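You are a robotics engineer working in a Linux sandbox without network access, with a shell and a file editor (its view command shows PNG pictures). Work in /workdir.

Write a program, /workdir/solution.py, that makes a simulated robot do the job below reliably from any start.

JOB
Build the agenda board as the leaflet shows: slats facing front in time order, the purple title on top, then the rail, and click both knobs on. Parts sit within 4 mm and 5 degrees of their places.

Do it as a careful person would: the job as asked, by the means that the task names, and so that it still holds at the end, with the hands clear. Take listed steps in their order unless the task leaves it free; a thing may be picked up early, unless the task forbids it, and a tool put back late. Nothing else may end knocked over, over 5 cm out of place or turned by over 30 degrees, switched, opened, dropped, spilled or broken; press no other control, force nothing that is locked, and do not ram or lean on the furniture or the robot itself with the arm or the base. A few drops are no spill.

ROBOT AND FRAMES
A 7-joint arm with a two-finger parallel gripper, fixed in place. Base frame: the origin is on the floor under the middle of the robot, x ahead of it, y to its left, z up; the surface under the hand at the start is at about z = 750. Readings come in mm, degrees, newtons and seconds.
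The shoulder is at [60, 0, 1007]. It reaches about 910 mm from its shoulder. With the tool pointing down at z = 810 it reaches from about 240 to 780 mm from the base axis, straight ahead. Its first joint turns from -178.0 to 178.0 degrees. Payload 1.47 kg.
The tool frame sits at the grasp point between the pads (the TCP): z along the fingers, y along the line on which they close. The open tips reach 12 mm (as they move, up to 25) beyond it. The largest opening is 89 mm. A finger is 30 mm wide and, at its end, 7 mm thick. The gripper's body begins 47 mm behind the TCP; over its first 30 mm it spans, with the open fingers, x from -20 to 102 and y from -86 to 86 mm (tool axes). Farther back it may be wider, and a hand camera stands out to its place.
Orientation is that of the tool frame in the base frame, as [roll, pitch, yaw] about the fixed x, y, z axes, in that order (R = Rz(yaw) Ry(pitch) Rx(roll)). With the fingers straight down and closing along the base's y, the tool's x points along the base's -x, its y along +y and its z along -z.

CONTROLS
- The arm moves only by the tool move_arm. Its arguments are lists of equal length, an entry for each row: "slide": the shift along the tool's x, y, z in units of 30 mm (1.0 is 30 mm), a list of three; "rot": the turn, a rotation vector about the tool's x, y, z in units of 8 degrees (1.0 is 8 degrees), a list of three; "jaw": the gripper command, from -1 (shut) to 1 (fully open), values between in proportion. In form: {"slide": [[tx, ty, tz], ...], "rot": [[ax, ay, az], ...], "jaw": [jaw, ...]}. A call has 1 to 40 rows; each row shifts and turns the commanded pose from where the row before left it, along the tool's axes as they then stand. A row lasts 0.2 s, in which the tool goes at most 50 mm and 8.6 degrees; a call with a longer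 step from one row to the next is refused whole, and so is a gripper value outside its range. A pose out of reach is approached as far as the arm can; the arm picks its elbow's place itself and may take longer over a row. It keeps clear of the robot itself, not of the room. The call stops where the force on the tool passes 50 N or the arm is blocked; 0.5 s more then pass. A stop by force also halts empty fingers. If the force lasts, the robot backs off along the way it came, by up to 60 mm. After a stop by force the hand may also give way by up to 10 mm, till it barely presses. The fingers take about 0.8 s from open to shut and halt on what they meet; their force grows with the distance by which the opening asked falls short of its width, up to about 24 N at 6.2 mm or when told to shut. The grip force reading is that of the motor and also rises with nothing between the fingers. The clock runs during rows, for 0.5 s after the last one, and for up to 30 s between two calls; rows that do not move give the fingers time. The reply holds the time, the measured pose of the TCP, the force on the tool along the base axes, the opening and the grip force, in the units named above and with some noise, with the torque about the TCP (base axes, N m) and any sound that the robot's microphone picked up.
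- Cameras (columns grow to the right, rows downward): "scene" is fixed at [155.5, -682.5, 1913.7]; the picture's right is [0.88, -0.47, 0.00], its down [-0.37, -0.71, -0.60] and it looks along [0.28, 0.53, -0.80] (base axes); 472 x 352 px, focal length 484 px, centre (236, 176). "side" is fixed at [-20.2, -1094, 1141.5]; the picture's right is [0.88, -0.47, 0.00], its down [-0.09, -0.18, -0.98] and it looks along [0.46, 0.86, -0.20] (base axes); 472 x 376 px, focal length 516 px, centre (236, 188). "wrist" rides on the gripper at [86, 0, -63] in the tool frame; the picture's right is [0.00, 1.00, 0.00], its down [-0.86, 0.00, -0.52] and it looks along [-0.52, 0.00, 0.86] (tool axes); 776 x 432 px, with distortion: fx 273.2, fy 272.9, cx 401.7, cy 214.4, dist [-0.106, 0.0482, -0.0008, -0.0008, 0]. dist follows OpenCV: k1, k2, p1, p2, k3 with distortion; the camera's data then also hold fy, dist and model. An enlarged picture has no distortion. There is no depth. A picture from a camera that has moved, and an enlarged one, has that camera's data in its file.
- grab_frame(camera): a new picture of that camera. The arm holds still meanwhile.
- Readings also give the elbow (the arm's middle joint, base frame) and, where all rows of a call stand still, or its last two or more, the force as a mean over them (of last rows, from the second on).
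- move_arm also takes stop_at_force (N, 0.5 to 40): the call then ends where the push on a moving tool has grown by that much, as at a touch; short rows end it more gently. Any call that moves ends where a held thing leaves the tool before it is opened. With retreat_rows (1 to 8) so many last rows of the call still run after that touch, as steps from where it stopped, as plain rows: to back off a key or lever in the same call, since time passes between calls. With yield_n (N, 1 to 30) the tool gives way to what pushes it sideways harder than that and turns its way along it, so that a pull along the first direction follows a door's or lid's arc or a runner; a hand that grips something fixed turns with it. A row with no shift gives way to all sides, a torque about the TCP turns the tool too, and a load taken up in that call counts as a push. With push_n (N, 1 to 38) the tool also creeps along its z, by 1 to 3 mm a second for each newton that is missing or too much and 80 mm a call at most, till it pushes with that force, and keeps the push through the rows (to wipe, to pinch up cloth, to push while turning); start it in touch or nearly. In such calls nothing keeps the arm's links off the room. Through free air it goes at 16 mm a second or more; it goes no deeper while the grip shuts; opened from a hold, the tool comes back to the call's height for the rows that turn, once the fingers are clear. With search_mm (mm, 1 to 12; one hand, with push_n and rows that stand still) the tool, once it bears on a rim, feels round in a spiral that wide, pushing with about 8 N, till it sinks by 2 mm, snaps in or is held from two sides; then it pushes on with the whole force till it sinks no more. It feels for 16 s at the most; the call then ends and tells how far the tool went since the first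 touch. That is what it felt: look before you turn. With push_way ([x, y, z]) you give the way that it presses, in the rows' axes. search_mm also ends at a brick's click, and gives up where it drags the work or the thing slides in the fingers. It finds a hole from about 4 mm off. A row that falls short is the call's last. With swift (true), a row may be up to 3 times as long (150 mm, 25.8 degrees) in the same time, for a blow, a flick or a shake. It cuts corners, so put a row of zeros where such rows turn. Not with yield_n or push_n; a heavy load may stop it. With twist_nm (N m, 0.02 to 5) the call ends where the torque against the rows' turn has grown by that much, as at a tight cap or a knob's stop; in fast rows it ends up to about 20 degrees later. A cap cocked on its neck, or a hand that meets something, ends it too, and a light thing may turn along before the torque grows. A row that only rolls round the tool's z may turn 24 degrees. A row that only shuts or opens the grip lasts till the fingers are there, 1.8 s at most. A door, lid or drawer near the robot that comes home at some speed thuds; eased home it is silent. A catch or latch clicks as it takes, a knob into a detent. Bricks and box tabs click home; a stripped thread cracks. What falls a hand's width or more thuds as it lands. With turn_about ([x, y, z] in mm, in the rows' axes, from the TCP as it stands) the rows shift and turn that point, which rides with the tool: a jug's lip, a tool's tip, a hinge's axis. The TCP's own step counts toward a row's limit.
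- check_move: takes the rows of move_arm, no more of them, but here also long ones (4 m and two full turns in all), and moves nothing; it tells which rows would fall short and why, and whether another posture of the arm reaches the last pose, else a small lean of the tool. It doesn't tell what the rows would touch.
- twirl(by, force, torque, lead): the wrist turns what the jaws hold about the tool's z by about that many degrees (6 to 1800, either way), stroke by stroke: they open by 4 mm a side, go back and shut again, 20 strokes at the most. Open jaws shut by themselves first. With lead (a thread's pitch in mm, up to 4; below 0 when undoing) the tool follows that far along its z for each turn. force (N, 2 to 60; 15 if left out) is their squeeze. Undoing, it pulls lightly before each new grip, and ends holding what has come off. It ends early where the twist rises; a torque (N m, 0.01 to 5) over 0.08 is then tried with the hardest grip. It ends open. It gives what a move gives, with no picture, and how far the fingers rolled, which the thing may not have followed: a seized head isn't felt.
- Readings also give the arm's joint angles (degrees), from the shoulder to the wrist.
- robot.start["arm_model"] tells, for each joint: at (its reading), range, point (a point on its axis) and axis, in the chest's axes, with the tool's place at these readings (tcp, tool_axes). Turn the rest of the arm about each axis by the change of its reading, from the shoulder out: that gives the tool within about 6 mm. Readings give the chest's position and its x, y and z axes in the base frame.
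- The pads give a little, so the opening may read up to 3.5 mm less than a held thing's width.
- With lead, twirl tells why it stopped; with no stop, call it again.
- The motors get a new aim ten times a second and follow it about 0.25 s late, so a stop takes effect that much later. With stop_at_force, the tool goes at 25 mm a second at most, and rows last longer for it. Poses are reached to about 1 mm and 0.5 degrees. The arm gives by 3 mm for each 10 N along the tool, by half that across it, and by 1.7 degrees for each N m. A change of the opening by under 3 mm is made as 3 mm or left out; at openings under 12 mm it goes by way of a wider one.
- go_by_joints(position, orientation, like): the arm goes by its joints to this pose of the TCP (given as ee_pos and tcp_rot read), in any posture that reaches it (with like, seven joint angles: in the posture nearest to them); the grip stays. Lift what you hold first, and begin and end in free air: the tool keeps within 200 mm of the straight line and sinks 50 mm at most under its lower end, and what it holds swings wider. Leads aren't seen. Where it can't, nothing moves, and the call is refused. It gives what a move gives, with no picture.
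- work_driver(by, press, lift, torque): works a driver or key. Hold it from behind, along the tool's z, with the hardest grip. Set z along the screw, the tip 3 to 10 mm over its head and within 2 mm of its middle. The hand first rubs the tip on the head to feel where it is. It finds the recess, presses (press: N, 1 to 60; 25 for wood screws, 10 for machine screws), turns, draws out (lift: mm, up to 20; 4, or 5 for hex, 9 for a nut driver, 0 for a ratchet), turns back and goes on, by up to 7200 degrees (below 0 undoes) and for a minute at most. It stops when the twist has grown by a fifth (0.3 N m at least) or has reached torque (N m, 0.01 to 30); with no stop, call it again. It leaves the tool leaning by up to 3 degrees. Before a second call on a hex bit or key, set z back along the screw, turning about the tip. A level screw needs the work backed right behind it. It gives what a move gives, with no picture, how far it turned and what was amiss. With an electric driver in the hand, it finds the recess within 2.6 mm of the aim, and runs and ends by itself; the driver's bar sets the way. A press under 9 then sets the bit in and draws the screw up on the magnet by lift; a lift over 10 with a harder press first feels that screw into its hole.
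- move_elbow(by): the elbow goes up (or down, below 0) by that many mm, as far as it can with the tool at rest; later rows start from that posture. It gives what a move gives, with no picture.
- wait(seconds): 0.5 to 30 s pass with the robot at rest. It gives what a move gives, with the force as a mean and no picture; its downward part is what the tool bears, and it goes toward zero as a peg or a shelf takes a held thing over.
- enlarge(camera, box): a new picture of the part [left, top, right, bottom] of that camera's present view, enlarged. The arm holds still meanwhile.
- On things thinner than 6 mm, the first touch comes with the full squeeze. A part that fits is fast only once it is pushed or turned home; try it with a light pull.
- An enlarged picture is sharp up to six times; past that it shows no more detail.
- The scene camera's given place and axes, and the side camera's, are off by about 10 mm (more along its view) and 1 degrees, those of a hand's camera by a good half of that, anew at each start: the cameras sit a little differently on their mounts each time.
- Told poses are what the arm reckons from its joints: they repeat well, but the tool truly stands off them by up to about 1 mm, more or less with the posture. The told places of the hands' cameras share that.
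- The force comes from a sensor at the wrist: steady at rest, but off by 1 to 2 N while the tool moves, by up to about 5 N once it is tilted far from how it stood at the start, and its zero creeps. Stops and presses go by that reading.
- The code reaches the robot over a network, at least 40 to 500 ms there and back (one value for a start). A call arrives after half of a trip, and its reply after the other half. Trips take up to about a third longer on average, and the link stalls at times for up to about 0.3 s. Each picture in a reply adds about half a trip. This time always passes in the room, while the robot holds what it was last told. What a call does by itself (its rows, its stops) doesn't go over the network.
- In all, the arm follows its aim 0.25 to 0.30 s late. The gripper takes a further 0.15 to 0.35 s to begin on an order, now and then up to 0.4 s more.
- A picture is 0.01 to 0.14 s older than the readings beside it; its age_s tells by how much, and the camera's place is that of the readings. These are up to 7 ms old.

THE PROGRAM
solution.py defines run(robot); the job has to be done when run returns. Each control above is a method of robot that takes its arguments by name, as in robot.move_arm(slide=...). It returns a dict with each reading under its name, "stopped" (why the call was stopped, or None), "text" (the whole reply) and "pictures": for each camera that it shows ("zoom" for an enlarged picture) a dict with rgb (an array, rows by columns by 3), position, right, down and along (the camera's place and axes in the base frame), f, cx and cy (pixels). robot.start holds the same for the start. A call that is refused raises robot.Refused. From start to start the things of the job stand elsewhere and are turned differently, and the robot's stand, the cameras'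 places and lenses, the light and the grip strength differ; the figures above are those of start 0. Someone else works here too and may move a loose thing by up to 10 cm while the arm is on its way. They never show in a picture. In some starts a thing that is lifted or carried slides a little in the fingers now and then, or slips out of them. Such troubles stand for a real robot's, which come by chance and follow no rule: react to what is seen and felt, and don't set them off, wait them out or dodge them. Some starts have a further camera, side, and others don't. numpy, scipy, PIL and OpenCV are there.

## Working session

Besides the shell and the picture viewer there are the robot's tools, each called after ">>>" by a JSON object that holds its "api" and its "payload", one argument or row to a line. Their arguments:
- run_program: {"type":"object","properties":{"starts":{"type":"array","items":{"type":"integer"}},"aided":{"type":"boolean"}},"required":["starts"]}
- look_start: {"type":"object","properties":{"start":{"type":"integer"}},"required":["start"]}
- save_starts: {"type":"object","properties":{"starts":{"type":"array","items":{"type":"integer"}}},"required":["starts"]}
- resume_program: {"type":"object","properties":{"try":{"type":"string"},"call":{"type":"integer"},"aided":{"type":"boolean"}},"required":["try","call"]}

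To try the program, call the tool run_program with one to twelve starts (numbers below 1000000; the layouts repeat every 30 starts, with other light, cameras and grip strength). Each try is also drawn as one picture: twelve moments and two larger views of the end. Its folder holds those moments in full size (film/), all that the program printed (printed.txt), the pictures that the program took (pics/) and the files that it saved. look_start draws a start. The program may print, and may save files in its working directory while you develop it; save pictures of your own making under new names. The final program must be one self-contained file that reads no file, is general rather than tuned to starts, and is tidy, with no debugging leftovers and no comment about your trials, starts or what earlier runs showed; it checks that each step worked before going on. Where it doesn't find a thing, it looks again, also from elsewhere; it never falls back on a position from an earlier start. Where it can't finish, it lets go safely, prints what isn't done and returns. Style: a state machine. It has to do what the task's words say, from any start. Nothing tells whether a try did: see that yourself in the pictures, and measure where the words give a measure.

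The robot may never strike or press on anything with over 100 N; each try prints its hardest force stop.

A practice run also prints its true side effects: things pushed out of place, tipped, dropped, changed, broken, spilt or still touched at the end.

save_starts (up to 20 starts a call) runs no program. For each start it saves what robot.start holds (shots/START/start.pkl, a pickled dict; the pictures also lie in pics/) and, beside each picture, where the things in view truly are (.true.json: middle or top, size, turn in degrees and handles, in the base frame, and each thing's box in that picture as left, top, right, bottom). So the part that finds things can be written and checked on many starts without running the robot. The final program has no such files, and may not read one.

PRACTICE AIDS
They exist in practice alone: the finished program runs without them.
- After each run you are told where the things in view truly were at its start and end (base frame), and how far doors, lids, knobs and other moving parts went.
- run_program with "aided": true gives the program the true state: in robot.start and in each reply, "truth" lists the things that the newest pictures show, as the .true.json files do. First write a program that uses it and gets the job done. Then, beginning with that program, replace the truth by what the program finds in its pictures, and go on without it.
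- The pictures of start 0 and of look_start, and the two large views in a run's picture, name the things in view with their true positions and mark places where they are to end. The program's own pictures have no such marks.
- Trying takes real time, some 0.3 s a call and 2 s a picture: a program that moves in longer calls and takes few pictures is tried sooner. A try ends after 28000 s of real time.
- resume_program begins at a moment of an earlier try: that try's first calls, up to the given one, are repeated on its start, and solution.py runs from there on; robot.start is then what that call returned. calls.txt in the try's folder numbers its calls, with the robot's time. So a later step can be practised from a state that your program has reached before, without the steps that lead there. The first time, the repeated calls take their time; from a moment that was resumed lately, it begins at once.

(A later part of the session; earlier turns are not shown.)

>>> {"api": "run_program", "payload": {
  "starts": [213,215,216,217,218,219,220,221,222,223,224,225]
}}

```text
start 213: the program ran to its end; ended at 855 s after 399 calls; force stops 0; side effects: none; picture: runs/050_start213/film.png
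truly, at the start (base frame, mm): agenda plinth middle [555.0, 265.0, 768.0], turned -22.0 degrees; grooved post middle [687.0, 45.0, 864.0], turned -94.0 degrees; grooved post middle [683.0, -15.0, 864.0], turned 86.0 degrees; blue slat middle [496.0, 510.0, 768.0], turned -104.0 degrees; teal slat middle [595.0, 486.0, 768.0], turned -104.0 degrees; green slat middle [430.0, 526.0, 768.0], turned -104.0 degrees; yellow slat middle [529.0, 502.0, 768.0], turned -104.0 degrees; orange slat middle [397.0, 534.0, 768.0], turned -104.0 degrees; red slat middle [562.0, 494.0, 768.0], turned -104.0 degrees; purple slat middle [463.0, 518.0, 768.0], turned -104.0 degrees; top rail middle [534.0, -62.0, 768.0], turned -115.0 degrees; black knob middle [705.0, -117.0, 763.0], turned -83.0 degrees; black knob middle [786.0, -171.0, 763.0], turned 67.0 degrees; rail rest middle [534.0, -62.0, 757.0], turned -115.0 degrees; post block middle [685.0, 15.0, 768.0], turned -94.0 degrees
truly, at the end (base frame, mm): agenda plinth middle [555.0, 265.0, 768.0], turned -22.0 degrees; grooved post middle [653.0, 225.0, 866.0], turned 157.0 degrees; grooved post middle [456.0, 305.0, 866.0], turned -22.0 degrees; blue slat middle [555.0, 266.0, 798.0], turned -22.0 degrees; teal slat middle [555.0, 266.0, 822.0], turned -22.0 degrees; green slat middle [556.0, 265.0, 846.0], turned -22.0 degrees; yellow slat middle [555.0, 266.0, 870.0], turned -22.0 degrees; orange slat middle [556.0, 265.0, 894.0], turned -22.0 degrees; red slat middle [556.0, 265.0, 918.0], turned -22.0 degrees; purple slat middle [556.0, 265.0, 942.0], turned -22.0 degrees; top rail middle [554.0, 266.0, 959.0], turned 158.0 degrees; black knob middle [453.0, 307.0, 976.0], turned -89.0 degrees; black knob middle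 [657.0, 224.0, 976.0], turned 59.0 degrees; slat rack middle [498.0, 510.0, 757.0], turned -104.0 degrees; rail rest middle [534.0, -62.0, 757.0], turned -115.0 degrees; post block middle [685.0, 15.0, 768.0], turned -94.0 degrees
GAUGE: the blue slipped out
The agenda board is built.

start 215: the program ran to its end; ended at 821 s after 411 calls; force stops 0; side effects: none; picture: runs/050_start215/film.png
truly, at the start (base frame, mm): agenda plinth middle [483.0, 118.0, 768.0], turned 134.0 degrees; grooved post middle [683.0, -11.0, 864.0], turned -55.0 degrees; grooved post middle [717.0, -60.0, 864.0], turned 125.0 degrees; blue slat middle [618.0, 388.0, 768.0], turned -90.0 degrees; teal slat middle [720.0, 388.0, 768.0], turned -90.0 degrees; green slat middle [550.0, 388.0, 768.0], turned -90.0 degrees; yellow slat middle [652.0, 388.0, 768.0], turned -90.0 degrees; orange slat middle [516.0, 388.0, 768.0], turned -90.0 degrees; red slat middle [686.0, 388.0, 768.0], turned -90.0 degrees; purple slat middle [584.0, 388.0, 768.0], turned -90.0 degrees; top rail middle [524.0, -188.0, 768.0], turned -113.0 degrees; black knob middle [775.0, -135.0, 763.0], turned -8.0 degrees; black knob middle [708.0, -223.0, 763.0], turned 102.0 degrees; slat rack middle [618.0, 388.0, 757.0], turned -90.0 degrees
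truly, at the end (base frame, mm): agenda plinth middle [483.0, 118.0, 768.0], turned 134.0 degrees; grooved post middle [409.0, 195.0, 866.0], turned -46.0 degrees; grooved post middle [556.0, 41.0, 866.0], turned 134.0 degrees; blue slat middle [482.0, 119.0, 798.0], turned 134.0 degrees; teal slat middle [483.0, 117.0, 822.0], turned 134.0 degrees; green slat middle [483.0, 117.0, 846.0], turned 134.0 degrees; yellow slat middle [482.0, 119.0, 870.0], turned 134.0 degrees; orange slat middle [483.0, 118.0, 894.0], turned 133.0 degrees; red slat middle [483.0, 118.0, 918.0], turned 133.0 degrees; purple slat middle [483.0, 118.0, 942.0], turned 133.0 degrees; top rail middle [483.0, 118.0, 959.0], turned 134.0 degrees; black knob middle [407.0, 198.0, 976.0], turned -39.0 degrees; black knob middle [559.0, 38.0, 976.0], turned 70.0 degrees; slat rack middle [621.0, 388.0, 757.0], turned -90.0 degrees
GAUGE: the green slipped out
CARRY: the arm was stopped on its way
CARRY: the arm was stopped on its way
The agenda board is built.

start 216: the program ran to its end; ended at 612 s after 322 calls; force stops 0; side effects: none; picture: runs/050_start216/film.png
truly, at the start (base frame, mm): agenda plinth middle [566.0, 149.0, 768.0], turned 59.0 degrees; grooved post middle [789.0, 5.0, 864.0], turned -107.0 degrees; grooved post middle [772.0, -52.0, 864.0], turned 73.0 degrees; blue slat middle [524.0, 438.0, 768.0], turned -83.0 degrees; teal slat middle [625.0, 451.0, 768.0], turned -83.0 degrees; green slat middle [457.0, 429.0, 768.0], turned -83.0 degrees; yellow slat middle [558.0, 443.0, 768.0], turned -83.0 degrees; orange slat middle [423.0, 425.0, 768.0], turned -83.0 degrees; red slat middle [592.0, 447.0, 768.0], turned -83.0 degrees; purple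 slat middle [490.0, 434.0, 768.0], turned -83.0 degrees; top rail middle [576.0, -159.0, 768.0], turned -104.0 degrees; black knob middle [678.0, -219.0, 763.0], turned 54.0 degrees; black knob middle [674.0, -269.0, 763.0], turned 119.0 degrees; rail rest middle [576.0, -159.0, 757.0], turned -104.0 degrees; post block middle [781.0, -23.0, 768.0], turned -107.0 degrees
truly, at the end (base frame, mm): agenda plinth middle [566.0, 149.0, 768.0], turned 59.0 degrees; grooved post middle [621.0, 239.0, 866.0], turned -121.0 degrees; grooved post middle [510.0, 58.0, 866.0], turned 59.0 degrees; blue slat middle [566.0, 148.0, 798.0], turned 59.0 degrees; teal slat middle [566.0, 149.0, 822.0], turned 59.0 degrees; green slat middle [566.0, 149.0, 846.0], turned 59.0 degrees; yellow slat middle [566.0, 149.0, 870.0], turned 59.0 degrees; orange slat middle [566.0, 149.0, 894.0], turned 59.0 degrees; red slat middle [566.0, 149.0, 918.0], turned 59.0 degrees; purple slat middle [566.0, 149.0, 942.0], turned 59.0 degrees; top rail middle [565.0, 149.0, 959.0], turned 59.0 degrees; black knob middle [508.0, 54.0, 976.0], turned 127.0 degrees; black knob middle [623.0, 243.0, 976.0], turned -137.0 degrees; rail rest middle [576.0, -159.0, 757.0], turned -104.0 degrees; post block middle [781.0, -23.0, 768.0], turned -107.0 degrees
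The agenda board is built.

start 217: the program ran to its end; ended at 605 s after 327 calls; force stops 0; side effects: none; picture: runs/050_start217/film.png
truly, at the start (base frame, mm): agenda plinth middle [616.0, 170.0, 768.0], turned -7.0 degrees; grooved post middle [626.0, 22.0, 864.0], turned -78.0 degrees; grooved post middle [638.0, -37.0, 864.0], turned 102.0 degrees; blue slat middle [571.0, 426.0, 768.0], turned -90.0 degrees; teal slat middle [673.0, 426.0, 768.0], turned -90.0 degrees; green slat middle [503.0, 426.0, 768.0], turned -90.0 degrees; yellow slat middle [605.0, 426.0, 768.0], turned -90.0 degrees; orange slat middle [469.0, 426.0, 768.0], turned -90.0 degrees; red slat middle [639.0, 426.0, 768.0], turned -90.0 degrees; purple slat middle [537.0, 426.0, 768.0], turned -90.0 degrees; top rail middle [464.0, -169.0, 768.0], turned -63.0 degrees; black knob middle [570.0, -209.0, 763.0], turned 99.0 degrees; black knob middle [738.0, -196.0, 763.0], turned 74.0 degrees; rail rest middle [464.0, -169.0, 757.0], turned -63.0 degrees; post block middle [632.0, -7.0, 768.0], turned -78.0 degrees; red plug middle [598.0, -385.0, 756.0], turned -90.0 degrees
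truly, at the end (base frame, mm): agenda plinth middle [616.0, 170.0, 768.0], turned -7.0 degrees; grooved post middle [510.0, 182.0, 866.0], turned -6.0 degrees; grooved post middle [721.0, 157.0, 866.0], turned 173.0 degrees; blue slat middle [615.0, 170.0, 798.0], turned -7.0 degrees; teal slat middle [616.0, 170.0, 822.0], turned -7.0 degrees; green slat middle [616.0, 170.0, 846.0], turned -7.0 degrees; yellow slat middle [616.0, 170.0, 870.0], turned -7.0 degrees; orange slat middle [616.0, 170.0, 894.0], turned -7.0 degrees; red slat middle [615.0, 170.0, 918.0], turned -7.0 degrees; purple slat middle [616.0, 170.0, 942.0], turned -7.0 degrees; top rail middle [615.0, 169.0, 959.0], turned -6.0 degrees; black knob middle [506.0, 182.0, 976.0], turned 108.0 degrees; black knob middle [725.0, 157.0, 976.0], turned 83.0 degrees; post block middle [632.0, -7.0, 768.0], turned -78.0 degrees; rail rest middle [464.0, -169.0, 757.0], turned -63.0 degrees
The agenda board is built.

start 218: the program ran to its end; ended at 709 s after 373 calls; force stops 0; side effects: none; picture: runs/050_start218/film.png
truly, at the start (base frame, mm): agenda plinth middle [520.0, 138.0, 768.0], turned 18.0 degrees; grooved post middle [660.0, -36.0, 864.0], turned -74.0 degrees; grooved post middle [676.0, -94.0, 864.0], turned 106.0 degrees; blue slat middle [538.0, 456.0, 768.0], turned -92.0 degrees; teal slat middle [640.0, 452.0, 768.0], turned -92.0 degrees; green slat middle [470.0, 458.0, 768.0], turned -92.0 degrees; yellow slat middle [572.0, 455.0, 768.0], turned -92.0 degrees; orange slat middle [436.0, 459.0, 768.0], turned -92.0 degrees; red slat middle [606.0, 453.0, 768.0], turned -92.0 degrees; purple slat middle [504.0, 457.0, 768.0], turned -92.0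 degrees; top rail middle [504.0, -145.0, 768.0], turned -105.0 degrees; black knob middle [629.0, -161.0, 763.0], turned 114.0 degrees; black knob middle [685.0, -230.0, 763.0], turned -168.0 degrees; slat rack middle [538.0, 456.0, 757.0], turned -92.0 degrees; post block middle [668.0, -65.0, 768.0], turned -74.0 degrees; rail rest middle [504.0, -145.0, 757.0], turned -105.0 degrees
truly, at the end (base frame, mm): agenda plinth middle [520.0, 138.0, 768.0], turned 18.0 degrees; grooved post middle [419.0, 106.0, 866.0], turned 18.0 degrees; grooved post middle [621.0, 170.0, 866.0], turned -162.0 degrees; blue slat middle [520.0, 138.0, 798.0], turned 18.0 degrees; teal slat middle [520.0, 138.0, 822.0], turned 17.0 degrees; green slat middle [520.0, 138.0, 846.0], turned 18.0 degrees; yellow slat middle [520.0, 138.0, 870.0], turned 18.0 degrees; orange slat middle [520.0, 138.0, 894.0], turned 18.0 degrees; red slat middle [520.0, 138.0, 918.0], turned 18.0 degrees; purple slat middle [520.0, 138.0, 942.0], turned 18.0 degrees; top rail middle [519.0, 138.0, 959.0], turned 17.0 degrees; black knob middle [415.0, 105.0, 976.0], turned 101.0 degrees; black knob middle [625.0, 171.0, 976.0], turned -120.0 degrees; rail rest middle [504.0, -145.0, 757.0], turned -105.0 degrees; post block middle [668.0, -65.0, 768.0], turned -74.0 degrees
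The agenda board is built.

start 219: the program ran to its end; ended at 618 s after 336 calls; force stops 0; side effects: none; picture: runs/050_start219/film.png
truly, at the start (base frame, mm): agenda plinth middle [423.0, 35.0, 768.0], turned -161.0 degrees; grooved post middle [632.0, 4.0, 864.0], turned -61.0 degrees; grooved post middle [661.0, -49.0, 864.0], turned 119.0 degrees; blue slat middle [557.0, 377.0, 768.0], turned -78.0 degrees; teal slat middle [657.0, 398.0, 768.0], turned -78.0 degrees; green slat middle [491.0, 364.0, 768.0], turned -78.0 degrees; yellow slat middle [591.0, 384.0, 768.0], turned -78.0 degrees; orange slat middle [458.0, 357.0, 768.0], turned -78.0 degrees; red slat middle [624.0, 391.0, 768.0], turned -78.0 degrees; purple slat middle [524.0, 371.0, 768.0], turned -78.0 degrees; top rail middle [548.0, -265.0, 768.0], turned -91.0 degrees; black knob middle [695.0, -249.0, 763.0], turned 80.0 degrees; black knob middle [765.0, -204.0, 763.0], turned 102.0 degrees; slat rack middle [557.0, 377.0, 757.0], turned -78.0 degrees
truly, at the end (base frame, mm): agenda plinth middle [423.0, 35.0, 768.0], turned -161.0 degrees; grooved post middle [323.0, 0.0, 866.0], turned 19.0 degrees; grooved post middle [523.0, 69.0, 866.0], turned -161.0 degrees; blue slat middle [423.0, 34.0, 798.0], turned -161.0 degrees; teal slat middle [424.0, 35.0, 822.0], turned -161.0 degrees; green slat middle [424.0, 35.0, 846.0], turned -161.0 degrees; yellow slat middle [424.0, 35.0, 870.0], turned -161.0 degrees; orange slat middle [423.0, 35.0, 894.0], turned -161.0 degrees; red slat middle [424.0, 35.0, 918.0], turned -161.0 degrees; purple slat middle [423.0, 35.0, 942.0], turned -161.0 degrees; top rail middle [422.0, 35.0, 959.0], turned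 19.0 degrees; black knob middle [319.0, -1.0, 976.0], turned 161.0 degrees; black knob middle [527.0, 71.0, 976.0], turned 136.0 degrees
GAUGE: the yellow slipped out
The agenda board is built.

start 220: the program ran to its end; ended at 874 s after 428 calls; force stops 0; side effects: none; picture: runs/050_start220/film.png
truly, at the start (base frame, mm): agenda plinth middle [567.0, 172.0, 768.0], turned 3.0 degrees; grooved post middle [778.0, -57.0, 864.0], turned -114.0 degrees; grooved post middle [753.0, -112.0, 864.0], turned 66.0 degrees; blue slat middle [571.0, 355.0, 768.0], turned -91.0 degrees; teal slat middle [673.0, 353.0, 768.0], turned -91.0 degrees; green slat middle [503.0, 356.0, 768.0], turned -91.0 degrees; yellow slat middle [605.0, 354.0, 768.0], turned -91.0 degrees; orange slat middle [469.0, 356.0, 768.0], turned -91.0 degrees; red slat middle [639.0, 354.0, 768.0], turned -91.0 degrees; purple slat middle [537.0, 355.0, 768.0], turned -91.0 degrees; top rail middle [559.0, -197.0, 768.0], turned -86.0 degrees; black knob middle [725.0, -220.0, 763.0], turned 114.0 degrees; black knob middle [642.0, -304.0, 763.0], turned 113.0 degrees
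truly, at the end (base frame, mm): agenda plinth middle [567.0, 172.0, 768.0], turned 3.0 degrees; grooved post middle [461.0, 167.0, 866.0], turned 3.0 degrees; grooved post middle [673.0, 176.0, 866.0], turned -177.0 degrees; blue slat middle [566.0, 172.0, 798.0], turned 3.0 degrees; teal slat middle [568.0, 172.0, 822.0], turned 3.0 degrees; green slat middle [567.0, 172.0, 846.0], turned 3.0 degrees; yellow slat middle [568.0, 172.0, 870.0], turned 3.0 degrees; orange slat middle [568.0, 172.0, 894.0], turned 3.0 degrees; red slat middle [568.0, 172.0, 918.0], turned 3.0 degrees; purple slat middle [568.0, 172.0, 942.0], turned 3.0 degrees; top rail middle [566.0, 172.0, 959.0], turned 2.0 degrees; black knob middle [677.0, 177.0, 976.0], turned 132.0 degrees; black knob middle [457.0, 167.0, 976.0], turned 146.0 degrees; rail rest middle [559.0, -197.0, 757.0], turned -86.0 degrees; slat rack middle [573.0, 355.0, 757.0], turned -91.0 degrees
GAUGE: the post slipped out
CARRY: the arm was stopped on its way
The agenda board is built.

start 221: the program ran to its end; ended at 509 s after 322 calls; force stops 0; side effects: none; picture: runs/050_start221/film.png
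truly, at the start (base frame, mm): agenda plinth middle [580.0, 23.0, 768.0], turned 179.0 degrees; grooved post middle [621.0, -119.0, 864.0], turned -70.0 degrees; grooved post middle [642.0, -175.0, 864.0], turned 110.0 degrees; blue slat middle [621.0, 351.0, 768.0], turned -92.0 degrees; teal slat middle [723.0, 347.0, 768.0], turned -92.0 degrees; green slat middle [553.0, 353.0, 768.0], turned -92.0 degrees; yellow slat middle [655.0, 349.0, 768.0], turned -92.0 degrees; orange slat middle [519.0, 354.0, 768.0], turned -92.0 degrees; red slat middle [689.0, 348.0, 768.0], turned -92.0 degrees; purple slat middle [587.0, 352.0, 768.0], turned -92.0 degrees; top rail middle [430.0, -265.0, 768.0], turned -103.0 degrees; black knob middle [611.0, -304.0, 763.0], turned 98.0 degrees; black knob middle [602.0, -400.0, 763.0], turned 126.0 degrees; post block middle [632.0, -147.0, 768.0], turned -70.0 degrees; rail rest middle [430.0, -265.0, 757.0], turned -103.0 degrees
truly, at the end (base frame, mm): agenda plinth middle [580.0, 23.0, 768.0], turned 179.0 degrees; grooved post middle [474.0, 25.0, 866.0], turned -1.0 degrees; grooved post middle [686.0, 21.0, 866.0], turned 179.0 degrees; blue slat middle [580.0, 23.0, 798.0], turned 179.0 degrees; teal slat middle [581.0, 23.0, 822.0], turned 179.0 degrees; green slat middle [581.0, 23.0, 846.0], turned 179.0 degrees; yellow slat middle [581.0, 23.0, 870.0], turned 179.0 degrees; orange slat middle [581.0, 23.0, 894.0], turned 179.0 degrees; red slat middle [581.0, 23.0, 918.0], turned 179.0 degrees; purple slat middle [581.0, 23.0, 942.0], turned 179.0 degrees; top rail middle [579.0, 24.0, 959.0], turned -1.0 degrees; black knob middle [470.0, 25.0, 976.0], turned 127.0 degrees; black knob middle [690.0, 21.0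, 976.0], turned 154.0 degrees; post block middle [632.0, -147.0, 768.0], turned -70.0 degrees
The agenda board is built.

start 222: the program ran to its end; ended at 676 s after 338 calls; force stops 0; side effects: none; picture: runs/050_start222/film.png
truly, at the start (base frame, mm): agenda plinth middle [584.0, 53.0, 768.0], turned 146.0 degrees; grooved post middle [816.0, -168.0, 864.0], turned -124.0 degrees; grooved post middle [782.0, -218.0, 864.0], turned 56.0 degrees; blue slat middle [614.0, 303.0, 768.0], turned -88.0 degrees; teal slat middle [716.0, 306.0, 768.0], turned -88.0 degrees; green slat middle [546.0, 301.0, 768.0], turned -88.0 degrees; yellow slat middle [648.0, 304.0, 768.0], turned -88.0 degrees; orange slat middle [512.0, 300.0, 768.0], turned -88.0 degrees; red slat middle [682.0, 305.0, 768.0], turned -88.0 degrees; purple slat middle [580.0, 302.0, 768.0], turned -88.0 degrees; top rail middle [489.0, -213.0, 768.0], turned -97.0 degrees; black knob middle [588.0, -253.0, 763.0], turned 86.0 degrees; black knob middle [665.0, -393.0, 763.0], turned 1.0 degrees; slat rack middle [614.0, 303.0, 757.0], turned -88.0 degrees
truly, at the end (base frame, mm): agenda plinth middle [584.0, 53.0, 768.0], turned 146.0 degrees; grooved post middle [496.0, 112.0, 866.0], turned -34.0 degrees; grooved post middle [673.0, -6.0, 866.0], turned 146.0 degrees; blue slat middle [585.0, 53.0, 798.0], turned 146.0 degrees; teal slat middle [585.0, 53.0, 822.0], turned 146.0 degrees; green slat middle [584.0, 53.0, 846.0], turned 146.0 degrees; yellow slat middle [585.0, 53.0, 870.0], turned 146.0 degrees; orange slat middle [585.0, 53.0, 894.0], turned 146.0 degrees; red slat middle [585.0, 53.0, 918.0], turned 146.0 degrees; purple slat middle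 [585.0, 53.0, 942.0], turned 146.0 degrees; top rail middle [584.0, 52.0, 959.0], turned -34.0 degrees; black knob middle [676.0, -8.0, 976.0], turned 83.0 degrees; black knob middle [493.0, 114.0, 976.0], turned 8.0 degrees; slat rack middle [614.0, 303.0, 757.0], turned -88.0 degrees
PICK: the knob is no longer there
FIND: the knob was not found
The agenda board is built.

start 223: the program ran to its end; ended at 644 s after 354 calls; force stops 0; side effects: none; picture: runs/050_start223/film.png
truly, at the start (base frame, mm): agenda plinth middle [634.0, 167.0, 768.0], turned -39.0 degrees; grooved post middle [649.0, -26.0, 864.0], turned -107.0 degrees; grooved post middle [631.0, -83.0, 864.0], turned 73.0 degrees; blue slat middle [546.0, 420.0, 768.0], turned -87.0 degrees; teal slat middle [648.0, 425.0, 768.0], turned -87.0 degrees; green slat middle [478.0, 417.0, 768.0], turned -87.0 degrees; yellow slat middle [580.0, 422.0, 768.0], turned -87.0 degrees; orange slat middle [444.0, 415.0, 768.0], turned -87.0 degrees; red slat middle [614.0, 423.0, 768.0], turned -87.0 degrees; purple slat middle [512.0, 418.0, 768.0], turned -87.0 degrees; top rail middle [460.0, -145.0, 768.0], turned -107.0 degrees; black knob middle [611.0, -197.0, 763.0], turned -71.0 degrees; black knob middle [715.0, -262.0, 763.0], turned 156.0 degrees; slat rack middle [546.0, 420.0, 757.0], turned -87.0 degrees
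truly, at the end (base frame, mm): agenda plinth middle [634.0, 167.0, 768.0], turned -39.0 degrees; grooved post middle [717.0, 101.0, 866.0], turned 141.0 degrees; grooved post middle [551.0, 234.0, 866.0], turned -39.0 degrees; blue slat middle [634.0, 168.0, 798.0], turned -39.0 degrees; teal slat middle [634.0, 168.0, 822.0], turned -39.0 degrees; green slat middle [634.0, 168.0, 846.0], turned -39.0 degrees; yellow slat middle [634.0, 168.0, 870.0], turned -39.0 degrees; orange slat middle [634.0, 167.0, 894.0], turned -39.0 degrees; red slat middle [634.0, 167.0, 918.0], turned -39.0 degrees; purple slat middle [634.0, 167.0, 942.0], turned -39.0 degrees; top rail middle [633.0, 167.0, 959.0], turned -38.0 degrees; black knob middle [548.0, 236.0, 976.0], turned -97.0 degrees; black knob middle [720.0, 99.0, 976.0], turned 132.0 degrees; post block middle [640.0, -55.0, 768.0], turned -107.0 degrees; slat rack middle [544.0, 420.0, 757.0], turned -87.0 degrees; rail rest middle [460.0, -145.0, 757.0], turned -107.0 degrees
GAUGE: the rail slipped out
The agenda board is built.

start 224: the program ran to its end; ended at 1097 s after 437 calls; force stops 0; side effects: none; picture: runs/050_start224/film.png
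truly, at the start (base frame, mm): agenda plinth middle [507.0, 232.0, 768.0], turned 61.0 degrees; grooved post middle [720.0, 11.0, 864.0], turned -84.0 degrees; grooved post middle [726.0, -49.0, 864.0], turned 96.0 degrees; blue slat middle [492.0, 528.0, 768.0], turned -88.0 degrees; teal slat middle [594.0, 532.0, 768.0], turned -88.0 degrees; green slat middle [424.0, 525.0, 768.0], turned -88.0 degrees; yellow slat middle [526.0, 529.0, 768.0], turned -88.0 degrees; orange slat middle [390.0, 523.0, 768.0], turned -88.0 degrees; red slat middle [560.0, 531.0, 768.0], turned -88.0 degrees; purple slat middle [458.0, 526.0, 768.0], turned -88.0 degrees; top rail middle [559.0, -107.0, 768.0], turned -93.0 degrees; black knob middle [695.0, -120.0, 763.0], turned -66.0 degrees; black knob middle [691.0, -213.0, 763.0], turned 100.0 degrees; rail rest middle [559.0, -107.0, 757.0], turned -93.0 degrees; red plug middle [598.0, -285.0, 756.0], turned -90.0 degrees
truly, at the end (base frame, mm): agenda plinth middle [507.0, 232.0, 768.0], turned 61.0 degrees; grooved post middle [456.0, 139.0, 866.0], turned 61.0 degrees; grooved post middle [558.0, 325.0, 866.0], turned -119.0 degrees; blue slat middle [507.0, 233.0, 798.0], turned 61.0 degrees; teal slat middle [507.0, 232.0, 822.0], turned 61.0 degrees; green slat middle [507.0, 232.0, 846.0], turned 61.0 degrees; yellow slat middle [507.0, 233.0, 870.0], turned 61.0 degrees; orange slat middle [507.0, 233.0, 894.0], turned 61.0 degrees; red slat middle [507.0, 233.0, 918.0], turned 61.0 degrees; purple slat middle [507.0, 233.0, 942.0], turned 61.0 degrees; top rail middle [507.0, 232.0, 959.0], turned -119.0 degrees; black knob middle [560.0, 329.0, 976.0], turned 0.0 degrees; black knob middle [454.0, 136.0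, 976.0], turned 140.0 degrees; rail rest middle [559.0, -107.0, 757.0], turned -93.0 degrees; post block middle [723.0, -19.0, 768.0], turned -84.0 degrees
GAUGE: the rail doesn't show in the hand
SET_DOWN: the rail was stopped above its place
CARRY: the arm was stopped on its way
PICK: the knob is no longer there
FIND: the knob was not found
The agenda board is built.

start 225: the program ran to its end; ended at 564 s after 318 calls; force stops 0; side effects: none; picture: runs/050_start225/film.png
truly, at the start (base frame, mm): agenda plinth middle [475.0, 38.0, 768.0], turned -175.0 degrees; grooved post middle [683.0, -101.0, 864.0], turned -104.0 degrees; grooved post middle [668.0, -159.0, 864.0], turned 76.0 degrees; blue slat middle [644.0, 281.0, 768.0], turned -97.0 degrees; teal slat middle [745.0, 270.0, 768.0], turned -97.0 degrees; green slat middle [576.0, 289.0, 768.0], turned -97.0 degrees; yellow slat middle [678.0, 277.0, 768.0], turned -97.0 degrees; orange slat middle [543.0, 293.0, 768.0], turned -97.0 degrees; red slat middle [712.0, 273.0, 768.0], turned -97.0 degrees; purple slat middle [610.0, 285.0, 768.0], turned -97.0 degrees; top rail middle [527.0, -316.0, 768.0], turned -102.0 degrees; black knob middle [740.0, -290.0, 763.0], turned 72.0 degrees; black knob middle [623.0, -252.0, 763.0], turned 102.0 degrees; slat rack middle [644.0, 281.0, 757.0], turned -97.0 degrees
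truly, at the end (base frame, mm): agenda plinth middle [475.0, 38.0, 768.0], turned -175.0 degrees; grooved post middle [580.0, 48.0, 866.0], turned -175.0 degrees; grooved post middle [369.0, 29.0, 866.0], turned 5.0 degrees; blue slat middle [475.0, 38.0, 798.0], turned -175.0 degrees; teal slat middle [475.0, 38.0, 822.0], turned -175.0 degrees; green slat middle [475.0, 38.0, 846.0], turned -175.0 degrees; yellow slat middle [475.0, 38.0, 870.0], turned -175.0 degrees; orange slat middle [475.0, 38.0, 894.0], turned -175.0 degrees; red slat middle [475.0, 38.0, 918.0], turned -175.0 degrees; purple slat middle [475.0, 38.0, 942.0], turned -175.0 degrees; top rail middle [474.0, 38.0, 959.0], turned 5.0 degrees; black knob middle [365.0, 28.0, 976.0], turned 107.0 degrees; black knob middle [584.0, 48.0, 976.0], turned 138.0 degrees
The agenda board is built.
```

```bash
cd /workdir/dev; python3 scan.py '050_*' | cut -c1-600; sed -n '/== PLAN rail/,/== FIND knob/p' ../runs/050_start224/log.txt | grep -v 'enlarge\|route\|grab_frame' | cut -c1-175 | sed 's/ j\[.*e\[[^]]*\]//' | head -90
```

```text
050_start213 elbow6 RELEASE post:L027 d[2,0,-1] r[0,3,0] | PLAN blue hop | PICK blue:#96  stopped in row 7: the held thing left the tool;  | !!GAUGE the blue slipped out | PLAN blue hop
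050_start215 elbow12 GAUGE post:L015 d[-3,0,6] r[0,2,0] | RELEASE post:L020=0.59 | !!GAUGE the green slipped out | CARRY red:#238  stopped in row 5: the held thing left the tool;  | !!CARRY the arm was stopped on its way | CARRY purple:#292  stopped in row 5: the held thing left the tool;  | !!CARRY the arm was stopped on its way
050_start216 elbow5 INSERT knob:L096=0.00
050_start217 elbow9 
050_start218 elbow6 PLAN teal hop | PLAN yellow hop | PLAN red hop
050_start219 elbow7 PICK yellow:#153  stopped in row 7: the held thing left the tool;  | !!GAUGE the yellow slipped out | GAUGE knob:L125=0.57 | INSERT knob:L129 d[0,0,4] r[0,0,0]
050_start220 elbow13 PICK post:#25  stopped in row 13: the held thing left the tool; | !!GAUGE the post slipped out | CARRY post:#54 thud stopped in row 10: the held thing left the t | !!CARRY the arm was stopped on its way | PLAN teal hop | GAUGE orange:L203 d[-4,-1,0] r[0,0,0] | GAUGE orange:L204 d[0,-1,12] r[0,0,0] | GAUGE red:L216 d[0,1,11] r[0,0,0] | GAUGE red:L217=0.52 | INSERT rail:L238 d[0,0,-4] r[0,-1,0]
050_start221 elbow4 GAUGE knob:L102 d[0,0,4] r[0,0,0]
050_start222 elbow3 PICK knob:L094=0.00 | !!PICK the knob is no longer there | !!FIND the knob was not found
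050_start223 elbow3 GAUGE teal:L040=0.21 | GAUGE teal:L041 d[0,0,15] r[0,0,0] | GAUGE teal:L042=0.21 | PICK rail:#263  stopped in row 7: the held thing left the tool;  | !!GAUGE the rail slipped out | INSERT rail:L108 d[1,0,-4] r[0,-1,0] | INSERT rail:L109=0.57
050_start224 elbow5 PLAN teal hop | GAUGE teal:L042 d[0,0,6] r[0,0,0] | CHECK red:L078=0.59 | GAUGE rail:L091=0.13 | GAUGE rail:L092=0.15 | GAUGE rail:L093=0.15 | !!GAUGE the rail doesn't show in the hand | SET_DOWN rail:#282  stopped in row 1: the held thing left the tool;  | !!SET_DOWN the rail was stopped above its plac | CARRY knob:#334 thud stopped in row 10: the held thing left the t | !!CARRY the arm was stopped on its way | PICK knob:L354=0.00 | !!PICK the knob is no longer there | !!FIND the knob was not found | INSERT knob:L681=0.49
050_start225 elbow3 GAUGE knob:L106=0.55
== PLAN rail call 273 real 586
  grasp [30.    0.   18.62] r[180. -20.   0.] lean 0.0 direct True
== PICK rail call 273 real 586
   #274 585.9 move1  [437.3, -79.5, 1036.9] [-180.0, -30.3, -11.8] F[0.2, 0.6, 0.3] w40.0  
   #275 589.2 move12  [557.3, -138.5, 815.5] [-179.9, -20.1, -92.9] F[0.1, 0.4, 0.2] w40.0  
  L090_RAIL sup 1.00 d [-0.35  0.26 -0.09] r [0.   0.05 0.01] at [ 560.36 -107.55  764.36] r[  0.02   0.04 -92.74] 0.1s
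   #277 592.3 move8 4 [557.7, -137.8, 783.5] [-179.9, -20.1, -92.8] F[-0.2, 0.5, 0.2] w40.0  
   #278 593.9 move1  [557.8, -138.0, 783.8] [-179.9, -20.1, -92.8] F[0.0, 0.3, 0.2] w22.0  
   #279 596.2 move7 12 [558.8, -138.5, 816.6] [-179.8, -20.1, -92.9] F[-0.3, 0.4, 0.1] w22.3  
== GAUGE rail call 279 real 594
  L091_RAIL sup 0.13 d [-0.89 -0.63  0.1 ] r [ 0.   -1.52 -0.13] at [ 561.65 -106.68  797.87] r[  0.19   1.56 -92.75] 0.9s
  L092_RAIL sup 0.15 d [-6.03 -0.87  6.49] r [ 0.01 -6.66 -0.03] at [ 562.3  -100.03  794.31] r[  0.2    6.7  -92.84] 2.2s
  L093_RAIL sup 0.15 d [-0.37 -0.38  0.09] r [ 0.   -0.42 -0.19] at [ 560.76 -108.13  796.85] r[  0.11   0.26 -92.62] 0.7s
!! TROUBLE GAUGE the rail doesn't show in the hand
== RECOVER rail call 281 real 600
== SET_DOWN rail call 281 real 600
   #282 599.7 move1 4 [558.3, -138.0, 815.7] [-179.9, -20.1, -92.8] F[-0.1, 0.5, 0.1] w0.0  stopped in row 1: the held thin
!! TROUBLE SET_DOWN the rail was stopped above its place
== RECOVER rail call 282 real 601
   #283 601.6 move1  [558.3, -138.0, 815.8] [-179.9, -20.1, -92.8] F[-0.1, 0.6, 0.3] w40.0  
   #284 602.9 move2  [558.1, -137.7, 843.2] [-179.9, -20.1, -92.8] F[-0.1, 0.4, 0.0] w40.0  
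== SURVEY rail call 284 real 603
   #285 604.8 move1  [558.1, -137.9, 843.1] [-179.9, -20.1, -92.8] F[-0.1, 0.4, 0.0] w88.6  
   #286 607.7 move10  [520.9, -304.9, 1163.5] [-179.7, -28.3, -33.4] F[0.0, 0.4, 0.2] w88.6  
   #288 611.6 move10  [356.7, 26.0, 1161.7] [-180.0, -30.1, 5.0] F[-0.2, 0.5, 0.1] w88.6  
   #290 615.2 move10  [523.3, 370.3, 1164.0] [179.8, -27.6, 38.6] F[0.0, 0.6, 0.0] w88.6  
  spot metal (570,-110,92) (562,-10,95) (581,-210,97) (584,-313,95) (579,95,81) 8.9s
  spot metal (568,-112,95) (576,-214,95) (559,-11,95) (864,-436,83) (973,-403,0) 5.2s
  spot black (697,-124,0) (691,-217,0) (484,98,0) (670,-466,0) (802,-412,0) 1.0s
== FIND rail call 291 real 627
   #292 625.2 move7  [530.9, 147.4, 1071.6] [179.9, 0.1, 17.3] F[0.2, 0.6, 0.1] w88.6  
  L094_PLINTH sup 0.98 d [-0.21 -0.21  0.13] r [-0.    0.   -0.06] at [508.43 231.77 750.18] r[-0.    0.   61.01] 0.2s
  L095_POST sup 0.86 d [ 0.38 -0.27  0.  ] r [ 0.01  0.02 -0.1 ] at [559.28 324.66 757.55] r[   0.01    0.02 -119.03] 0.3s
  L096_POST sup 0.93 d [ 0.21 -0.12  0.  ] r [-0.01  0.01  0.01] at [457.27 139.37 757.55] r[-0.01  0.01 61.07] 0.0s
   #295 629.1 move7  [561.5, -96.4, 1063.8] [-179.9, -5.8, -10.8] F[0.3, 0.5, 0.3] w88.6  
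   #297 631.5 move4  [437.2, -93.5, 1038.1] [-180.0, -30.2, -13.9] F[0.2, 0.6, 0.0] w88.6  
  L097_RAIL sup 0.43 d [3.62 4.8  0.56] r [ 0.07 -0.26  4.66] at [ 564.99 -111.42  764.92] r[  0.08  -0.22 -88.08] 2.1s
  L098_RAIL sup 0.74 d [0.19 2.62 0.73] r [0.38 0.09 1.55] at [ 567.64 -111.52  765.65] r[  0.46  -0.14 -86.53] 1.5s
  L099_RAIL sup 0.64 d [-0.28 -0.   -0.03] r [-0. -0. -0.] at [ 567.62 -111.24  765.62] r[  0.46  -0.14 -86.53] 0.3s
  L100_RAIL sup 0.79 d [ 0.15  0.02 -0.07] r [-0. -0. -0.] at [ 567.67 -111.67  765.58] r[  0.46  -0.14 -86.53] 0.4s
  L101_RAIL sup 0.74 d [3.58 7.43 1.38] r [ 0.5  -0.12  6.21] at [ 567.65 -111.49  765.64] r[  0.5   -0.15 -86.53] 2.4s
  L102_RAIL sup 0.74 d [ 0.02 -0.    0.01] r [-0.01  0.    0.  ] at [ 567.65 -111.51  765.65] r[  0.49  -0.14 -86.53] 1.1s
  L103_RAIL sup 0.64 d [-0.27 -0.   -0.03] r [ 0. -0. -0.] at [ 567.63 -111.24  765.62] r[  0.49  -0.14 -86.53] 0.1s
  L104_RAIL sup 0.79 d [ 0.16  0.02 -0.07] r [ 0. -0. -0.] at [ 567.67 -111.67  765.58] r[  0.49  -0.14 -86.53] 0.2s
  L105_RAIL sup 0.55 d [ -1.53   5.87 -26.9 ] r [12.29  0.4   6.21] at [ 570.2  -106.06  748.97] r[102.29  -0.27 -86.53] 1.7s
  L106_RAIL sup 0.55 d [-0.   -0.   -0.01] r [0.03 0.   0.  ] at [ 570.19 -106.06  748.96] r[102.32  -0.27 -86.53] 0.9s
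  L107_RAIL sup 0.43 d [-0.07  0.02  0.08] r [-0.  0.  0.] at [ 570.21 -105.99  749.05] r[102.32  -0.27 -86.53] 0.2s
  L108_RAIL sup 0.72 d [ 0.65  0.01 -0.06] r [-0.  0.  0.] at [ 570.24 -106.71  748.9 ] r[102.32  -0.27 -86.53] 0.2s
== PLAN rail call 298 real 650
  grasp [30.    0.   18.62] r[180. -20.   0.] lean 0.0 direct True
== PICK rail call 299 real 660
   #300 646.6 move1  [438.0, -93.7, 1036.7] [-180.0, -30.1, -13.9] F[0.1, 0.6, 0.0] w40.3  
   #301 650.5 move15  [565.7, -82.6, 815.5] [179.6, -19.7, 93.6] F[0.1, 0.5, 0.3] w40.3  
  L109_RAIL sup 0.97 d [ 0.34  0.07 -0.35] r [0.   0.05 0.1 ] at [ 567.55 -111.19  765.3 ] r[-0.46  0.19 93.58] 0.0s
   #303 653.5 move8 4 [565.1, -81.5, 783.8] [179.6, -19.7, 93.5] F[0.1, 0.7, 0.4] w40.3  
   #304 655.3 move1  [565.2, -81.4, 784.2] [179.5, -19.7, 93.8] F[0.2, 0.6, 0.3] w22.0  
   #305 657.5 move7 12 [564.9, -81.8, 816.5] [179.5, -19.7, 93.7] F[0.4, 0.6, -0.7] w22.0  
== GAUGE rail call 305 real 668
  L110_RAIL sup 0.98 d [ 0.34 -0.18  0.62] r [ 0.02 -0.51  0.15] at [ 567.23 -111.42  797.25] r[-0.44  0.7  93.34] 0.1s
== CARRY rail call 307 real 670
   #308 661.6 move10  [496.4, 201.2, 1051.9] [179.8, -20.3, 61.5] F[0.4, 0.9, -1.4] w22.0  
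   #309 663.9 move3  [497.7, 270.5, 1002.3] [179.7, -20.3, 61.6] F[0.2, 0.9, -1.2] w22.0  
== INSERT rail call 309 real 675
  L111_RAIL sup 0.98 d [ 0.32 -0.4   0.42] r [ 0.01  0.19 -0.06] at [484.24 245.15 982.45] r[-0.29 -0.11 61.31] 0.1s
  L112_POST sup 0.93 d [-0.52  0.24  0.3 ] r [-0.02  0.01 -0.03] at [559.08 324.98 757.84] r[   0.     -0.02 -118.97] 0.0s
   #312 667.5 move8 4 [522.2, 257.8, 997.9] [179.7, -20.3, 61.6] F[0.4, 0.8, -1.0] w22.0  
   #313 668.8 move2  [521.3, 257.7, 997.6] [179.7, -20.3, 61.6] F[0.4, 0.8, -0.9] w22.0  
   #314 670.7 move5 5 [521.9, 258.3, 975.3] [179.9, -20.0, 61.5] F[0.2, 0.3, 2.9] w22.0  
== RELEASE rail call 314 real 682
  L113_RAIL sup 0.96 d [ 0.25 -0.15 -0.27] r [ 0.03 -0.57  0.02] at [508.28 232.66 956.46] r[-0.11  0.78 61.24] 0.1s
   #317 673.5 move1  [521.6, 258.2, 972.6] [179.9, -20.1, 61.5] F[0.1, 0.5, -0.1] w40.3  
   #318 675.6 move2  [521.2, 258.2, 1001.5] [179.9, -20.1, 61.5] F[0.2, 0.6, 0.1] w40.3  
== CHECK rail call 318 real 688
   #319 677.5 move1  [520.8, 258.8, 1001.5] [179.9, -20.1, 61.5] F[0.2, 0.8, -0.1] w88.9  
   #320 680.0 move8  [498.5, 164.1, 1069.4] [-180.0, -1.6, 20.3] F[0.2, 0.9, -0.1] w88.9  
  L114_PLINTH sup 0.84 d [ 0.13 -0.26  0.18] r [-0.   -0.   -0.05] at [508.64 232.04 750.23] r[-0.   -0.   61.02] 0.1s
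  L115_RAIL sup 0.97 d [0.1  0.38 0.05] r [ 0.04 -0.02  0.25] at [508.06 232.33 955.6 ] r[ 0.04 -0.02 61.31] 0.0s
== FIND knob call 322 real 692
```

```bash
cd /workdir; ls; ls runs | tail -15; wc -l src/*.py; cat dev/build.sh
```

```text
dev
pics
runs
shots
solution.py
src
start0
tmp
049_start213
049_start214
049_start228
050_start213
050_start215
050_start216
050_start217
050_start218
050_start219
050_start220
050_start221
050_start222
050_start223
050_start224
050_start225
   284 src/a_geometry.py
   303 src/b_vision.py
   117 src/c_survey.py
   192 src/d_motion.py
   175 src/e_arm.py
   186 src/f_grasps.py
   945 src/g_builder.py
  2202 total
#!/bin/bash
cd /workdir; cat src/*.py > dev/core.py
if [ "$1" = final ]; then cp dev/core.py solution.py; elif [ "$1" != core ]; then (cat dev/core.py dev/wrap.py; for f in "$@"; do cat dev/$f.py; done) > solution.py; fi
```

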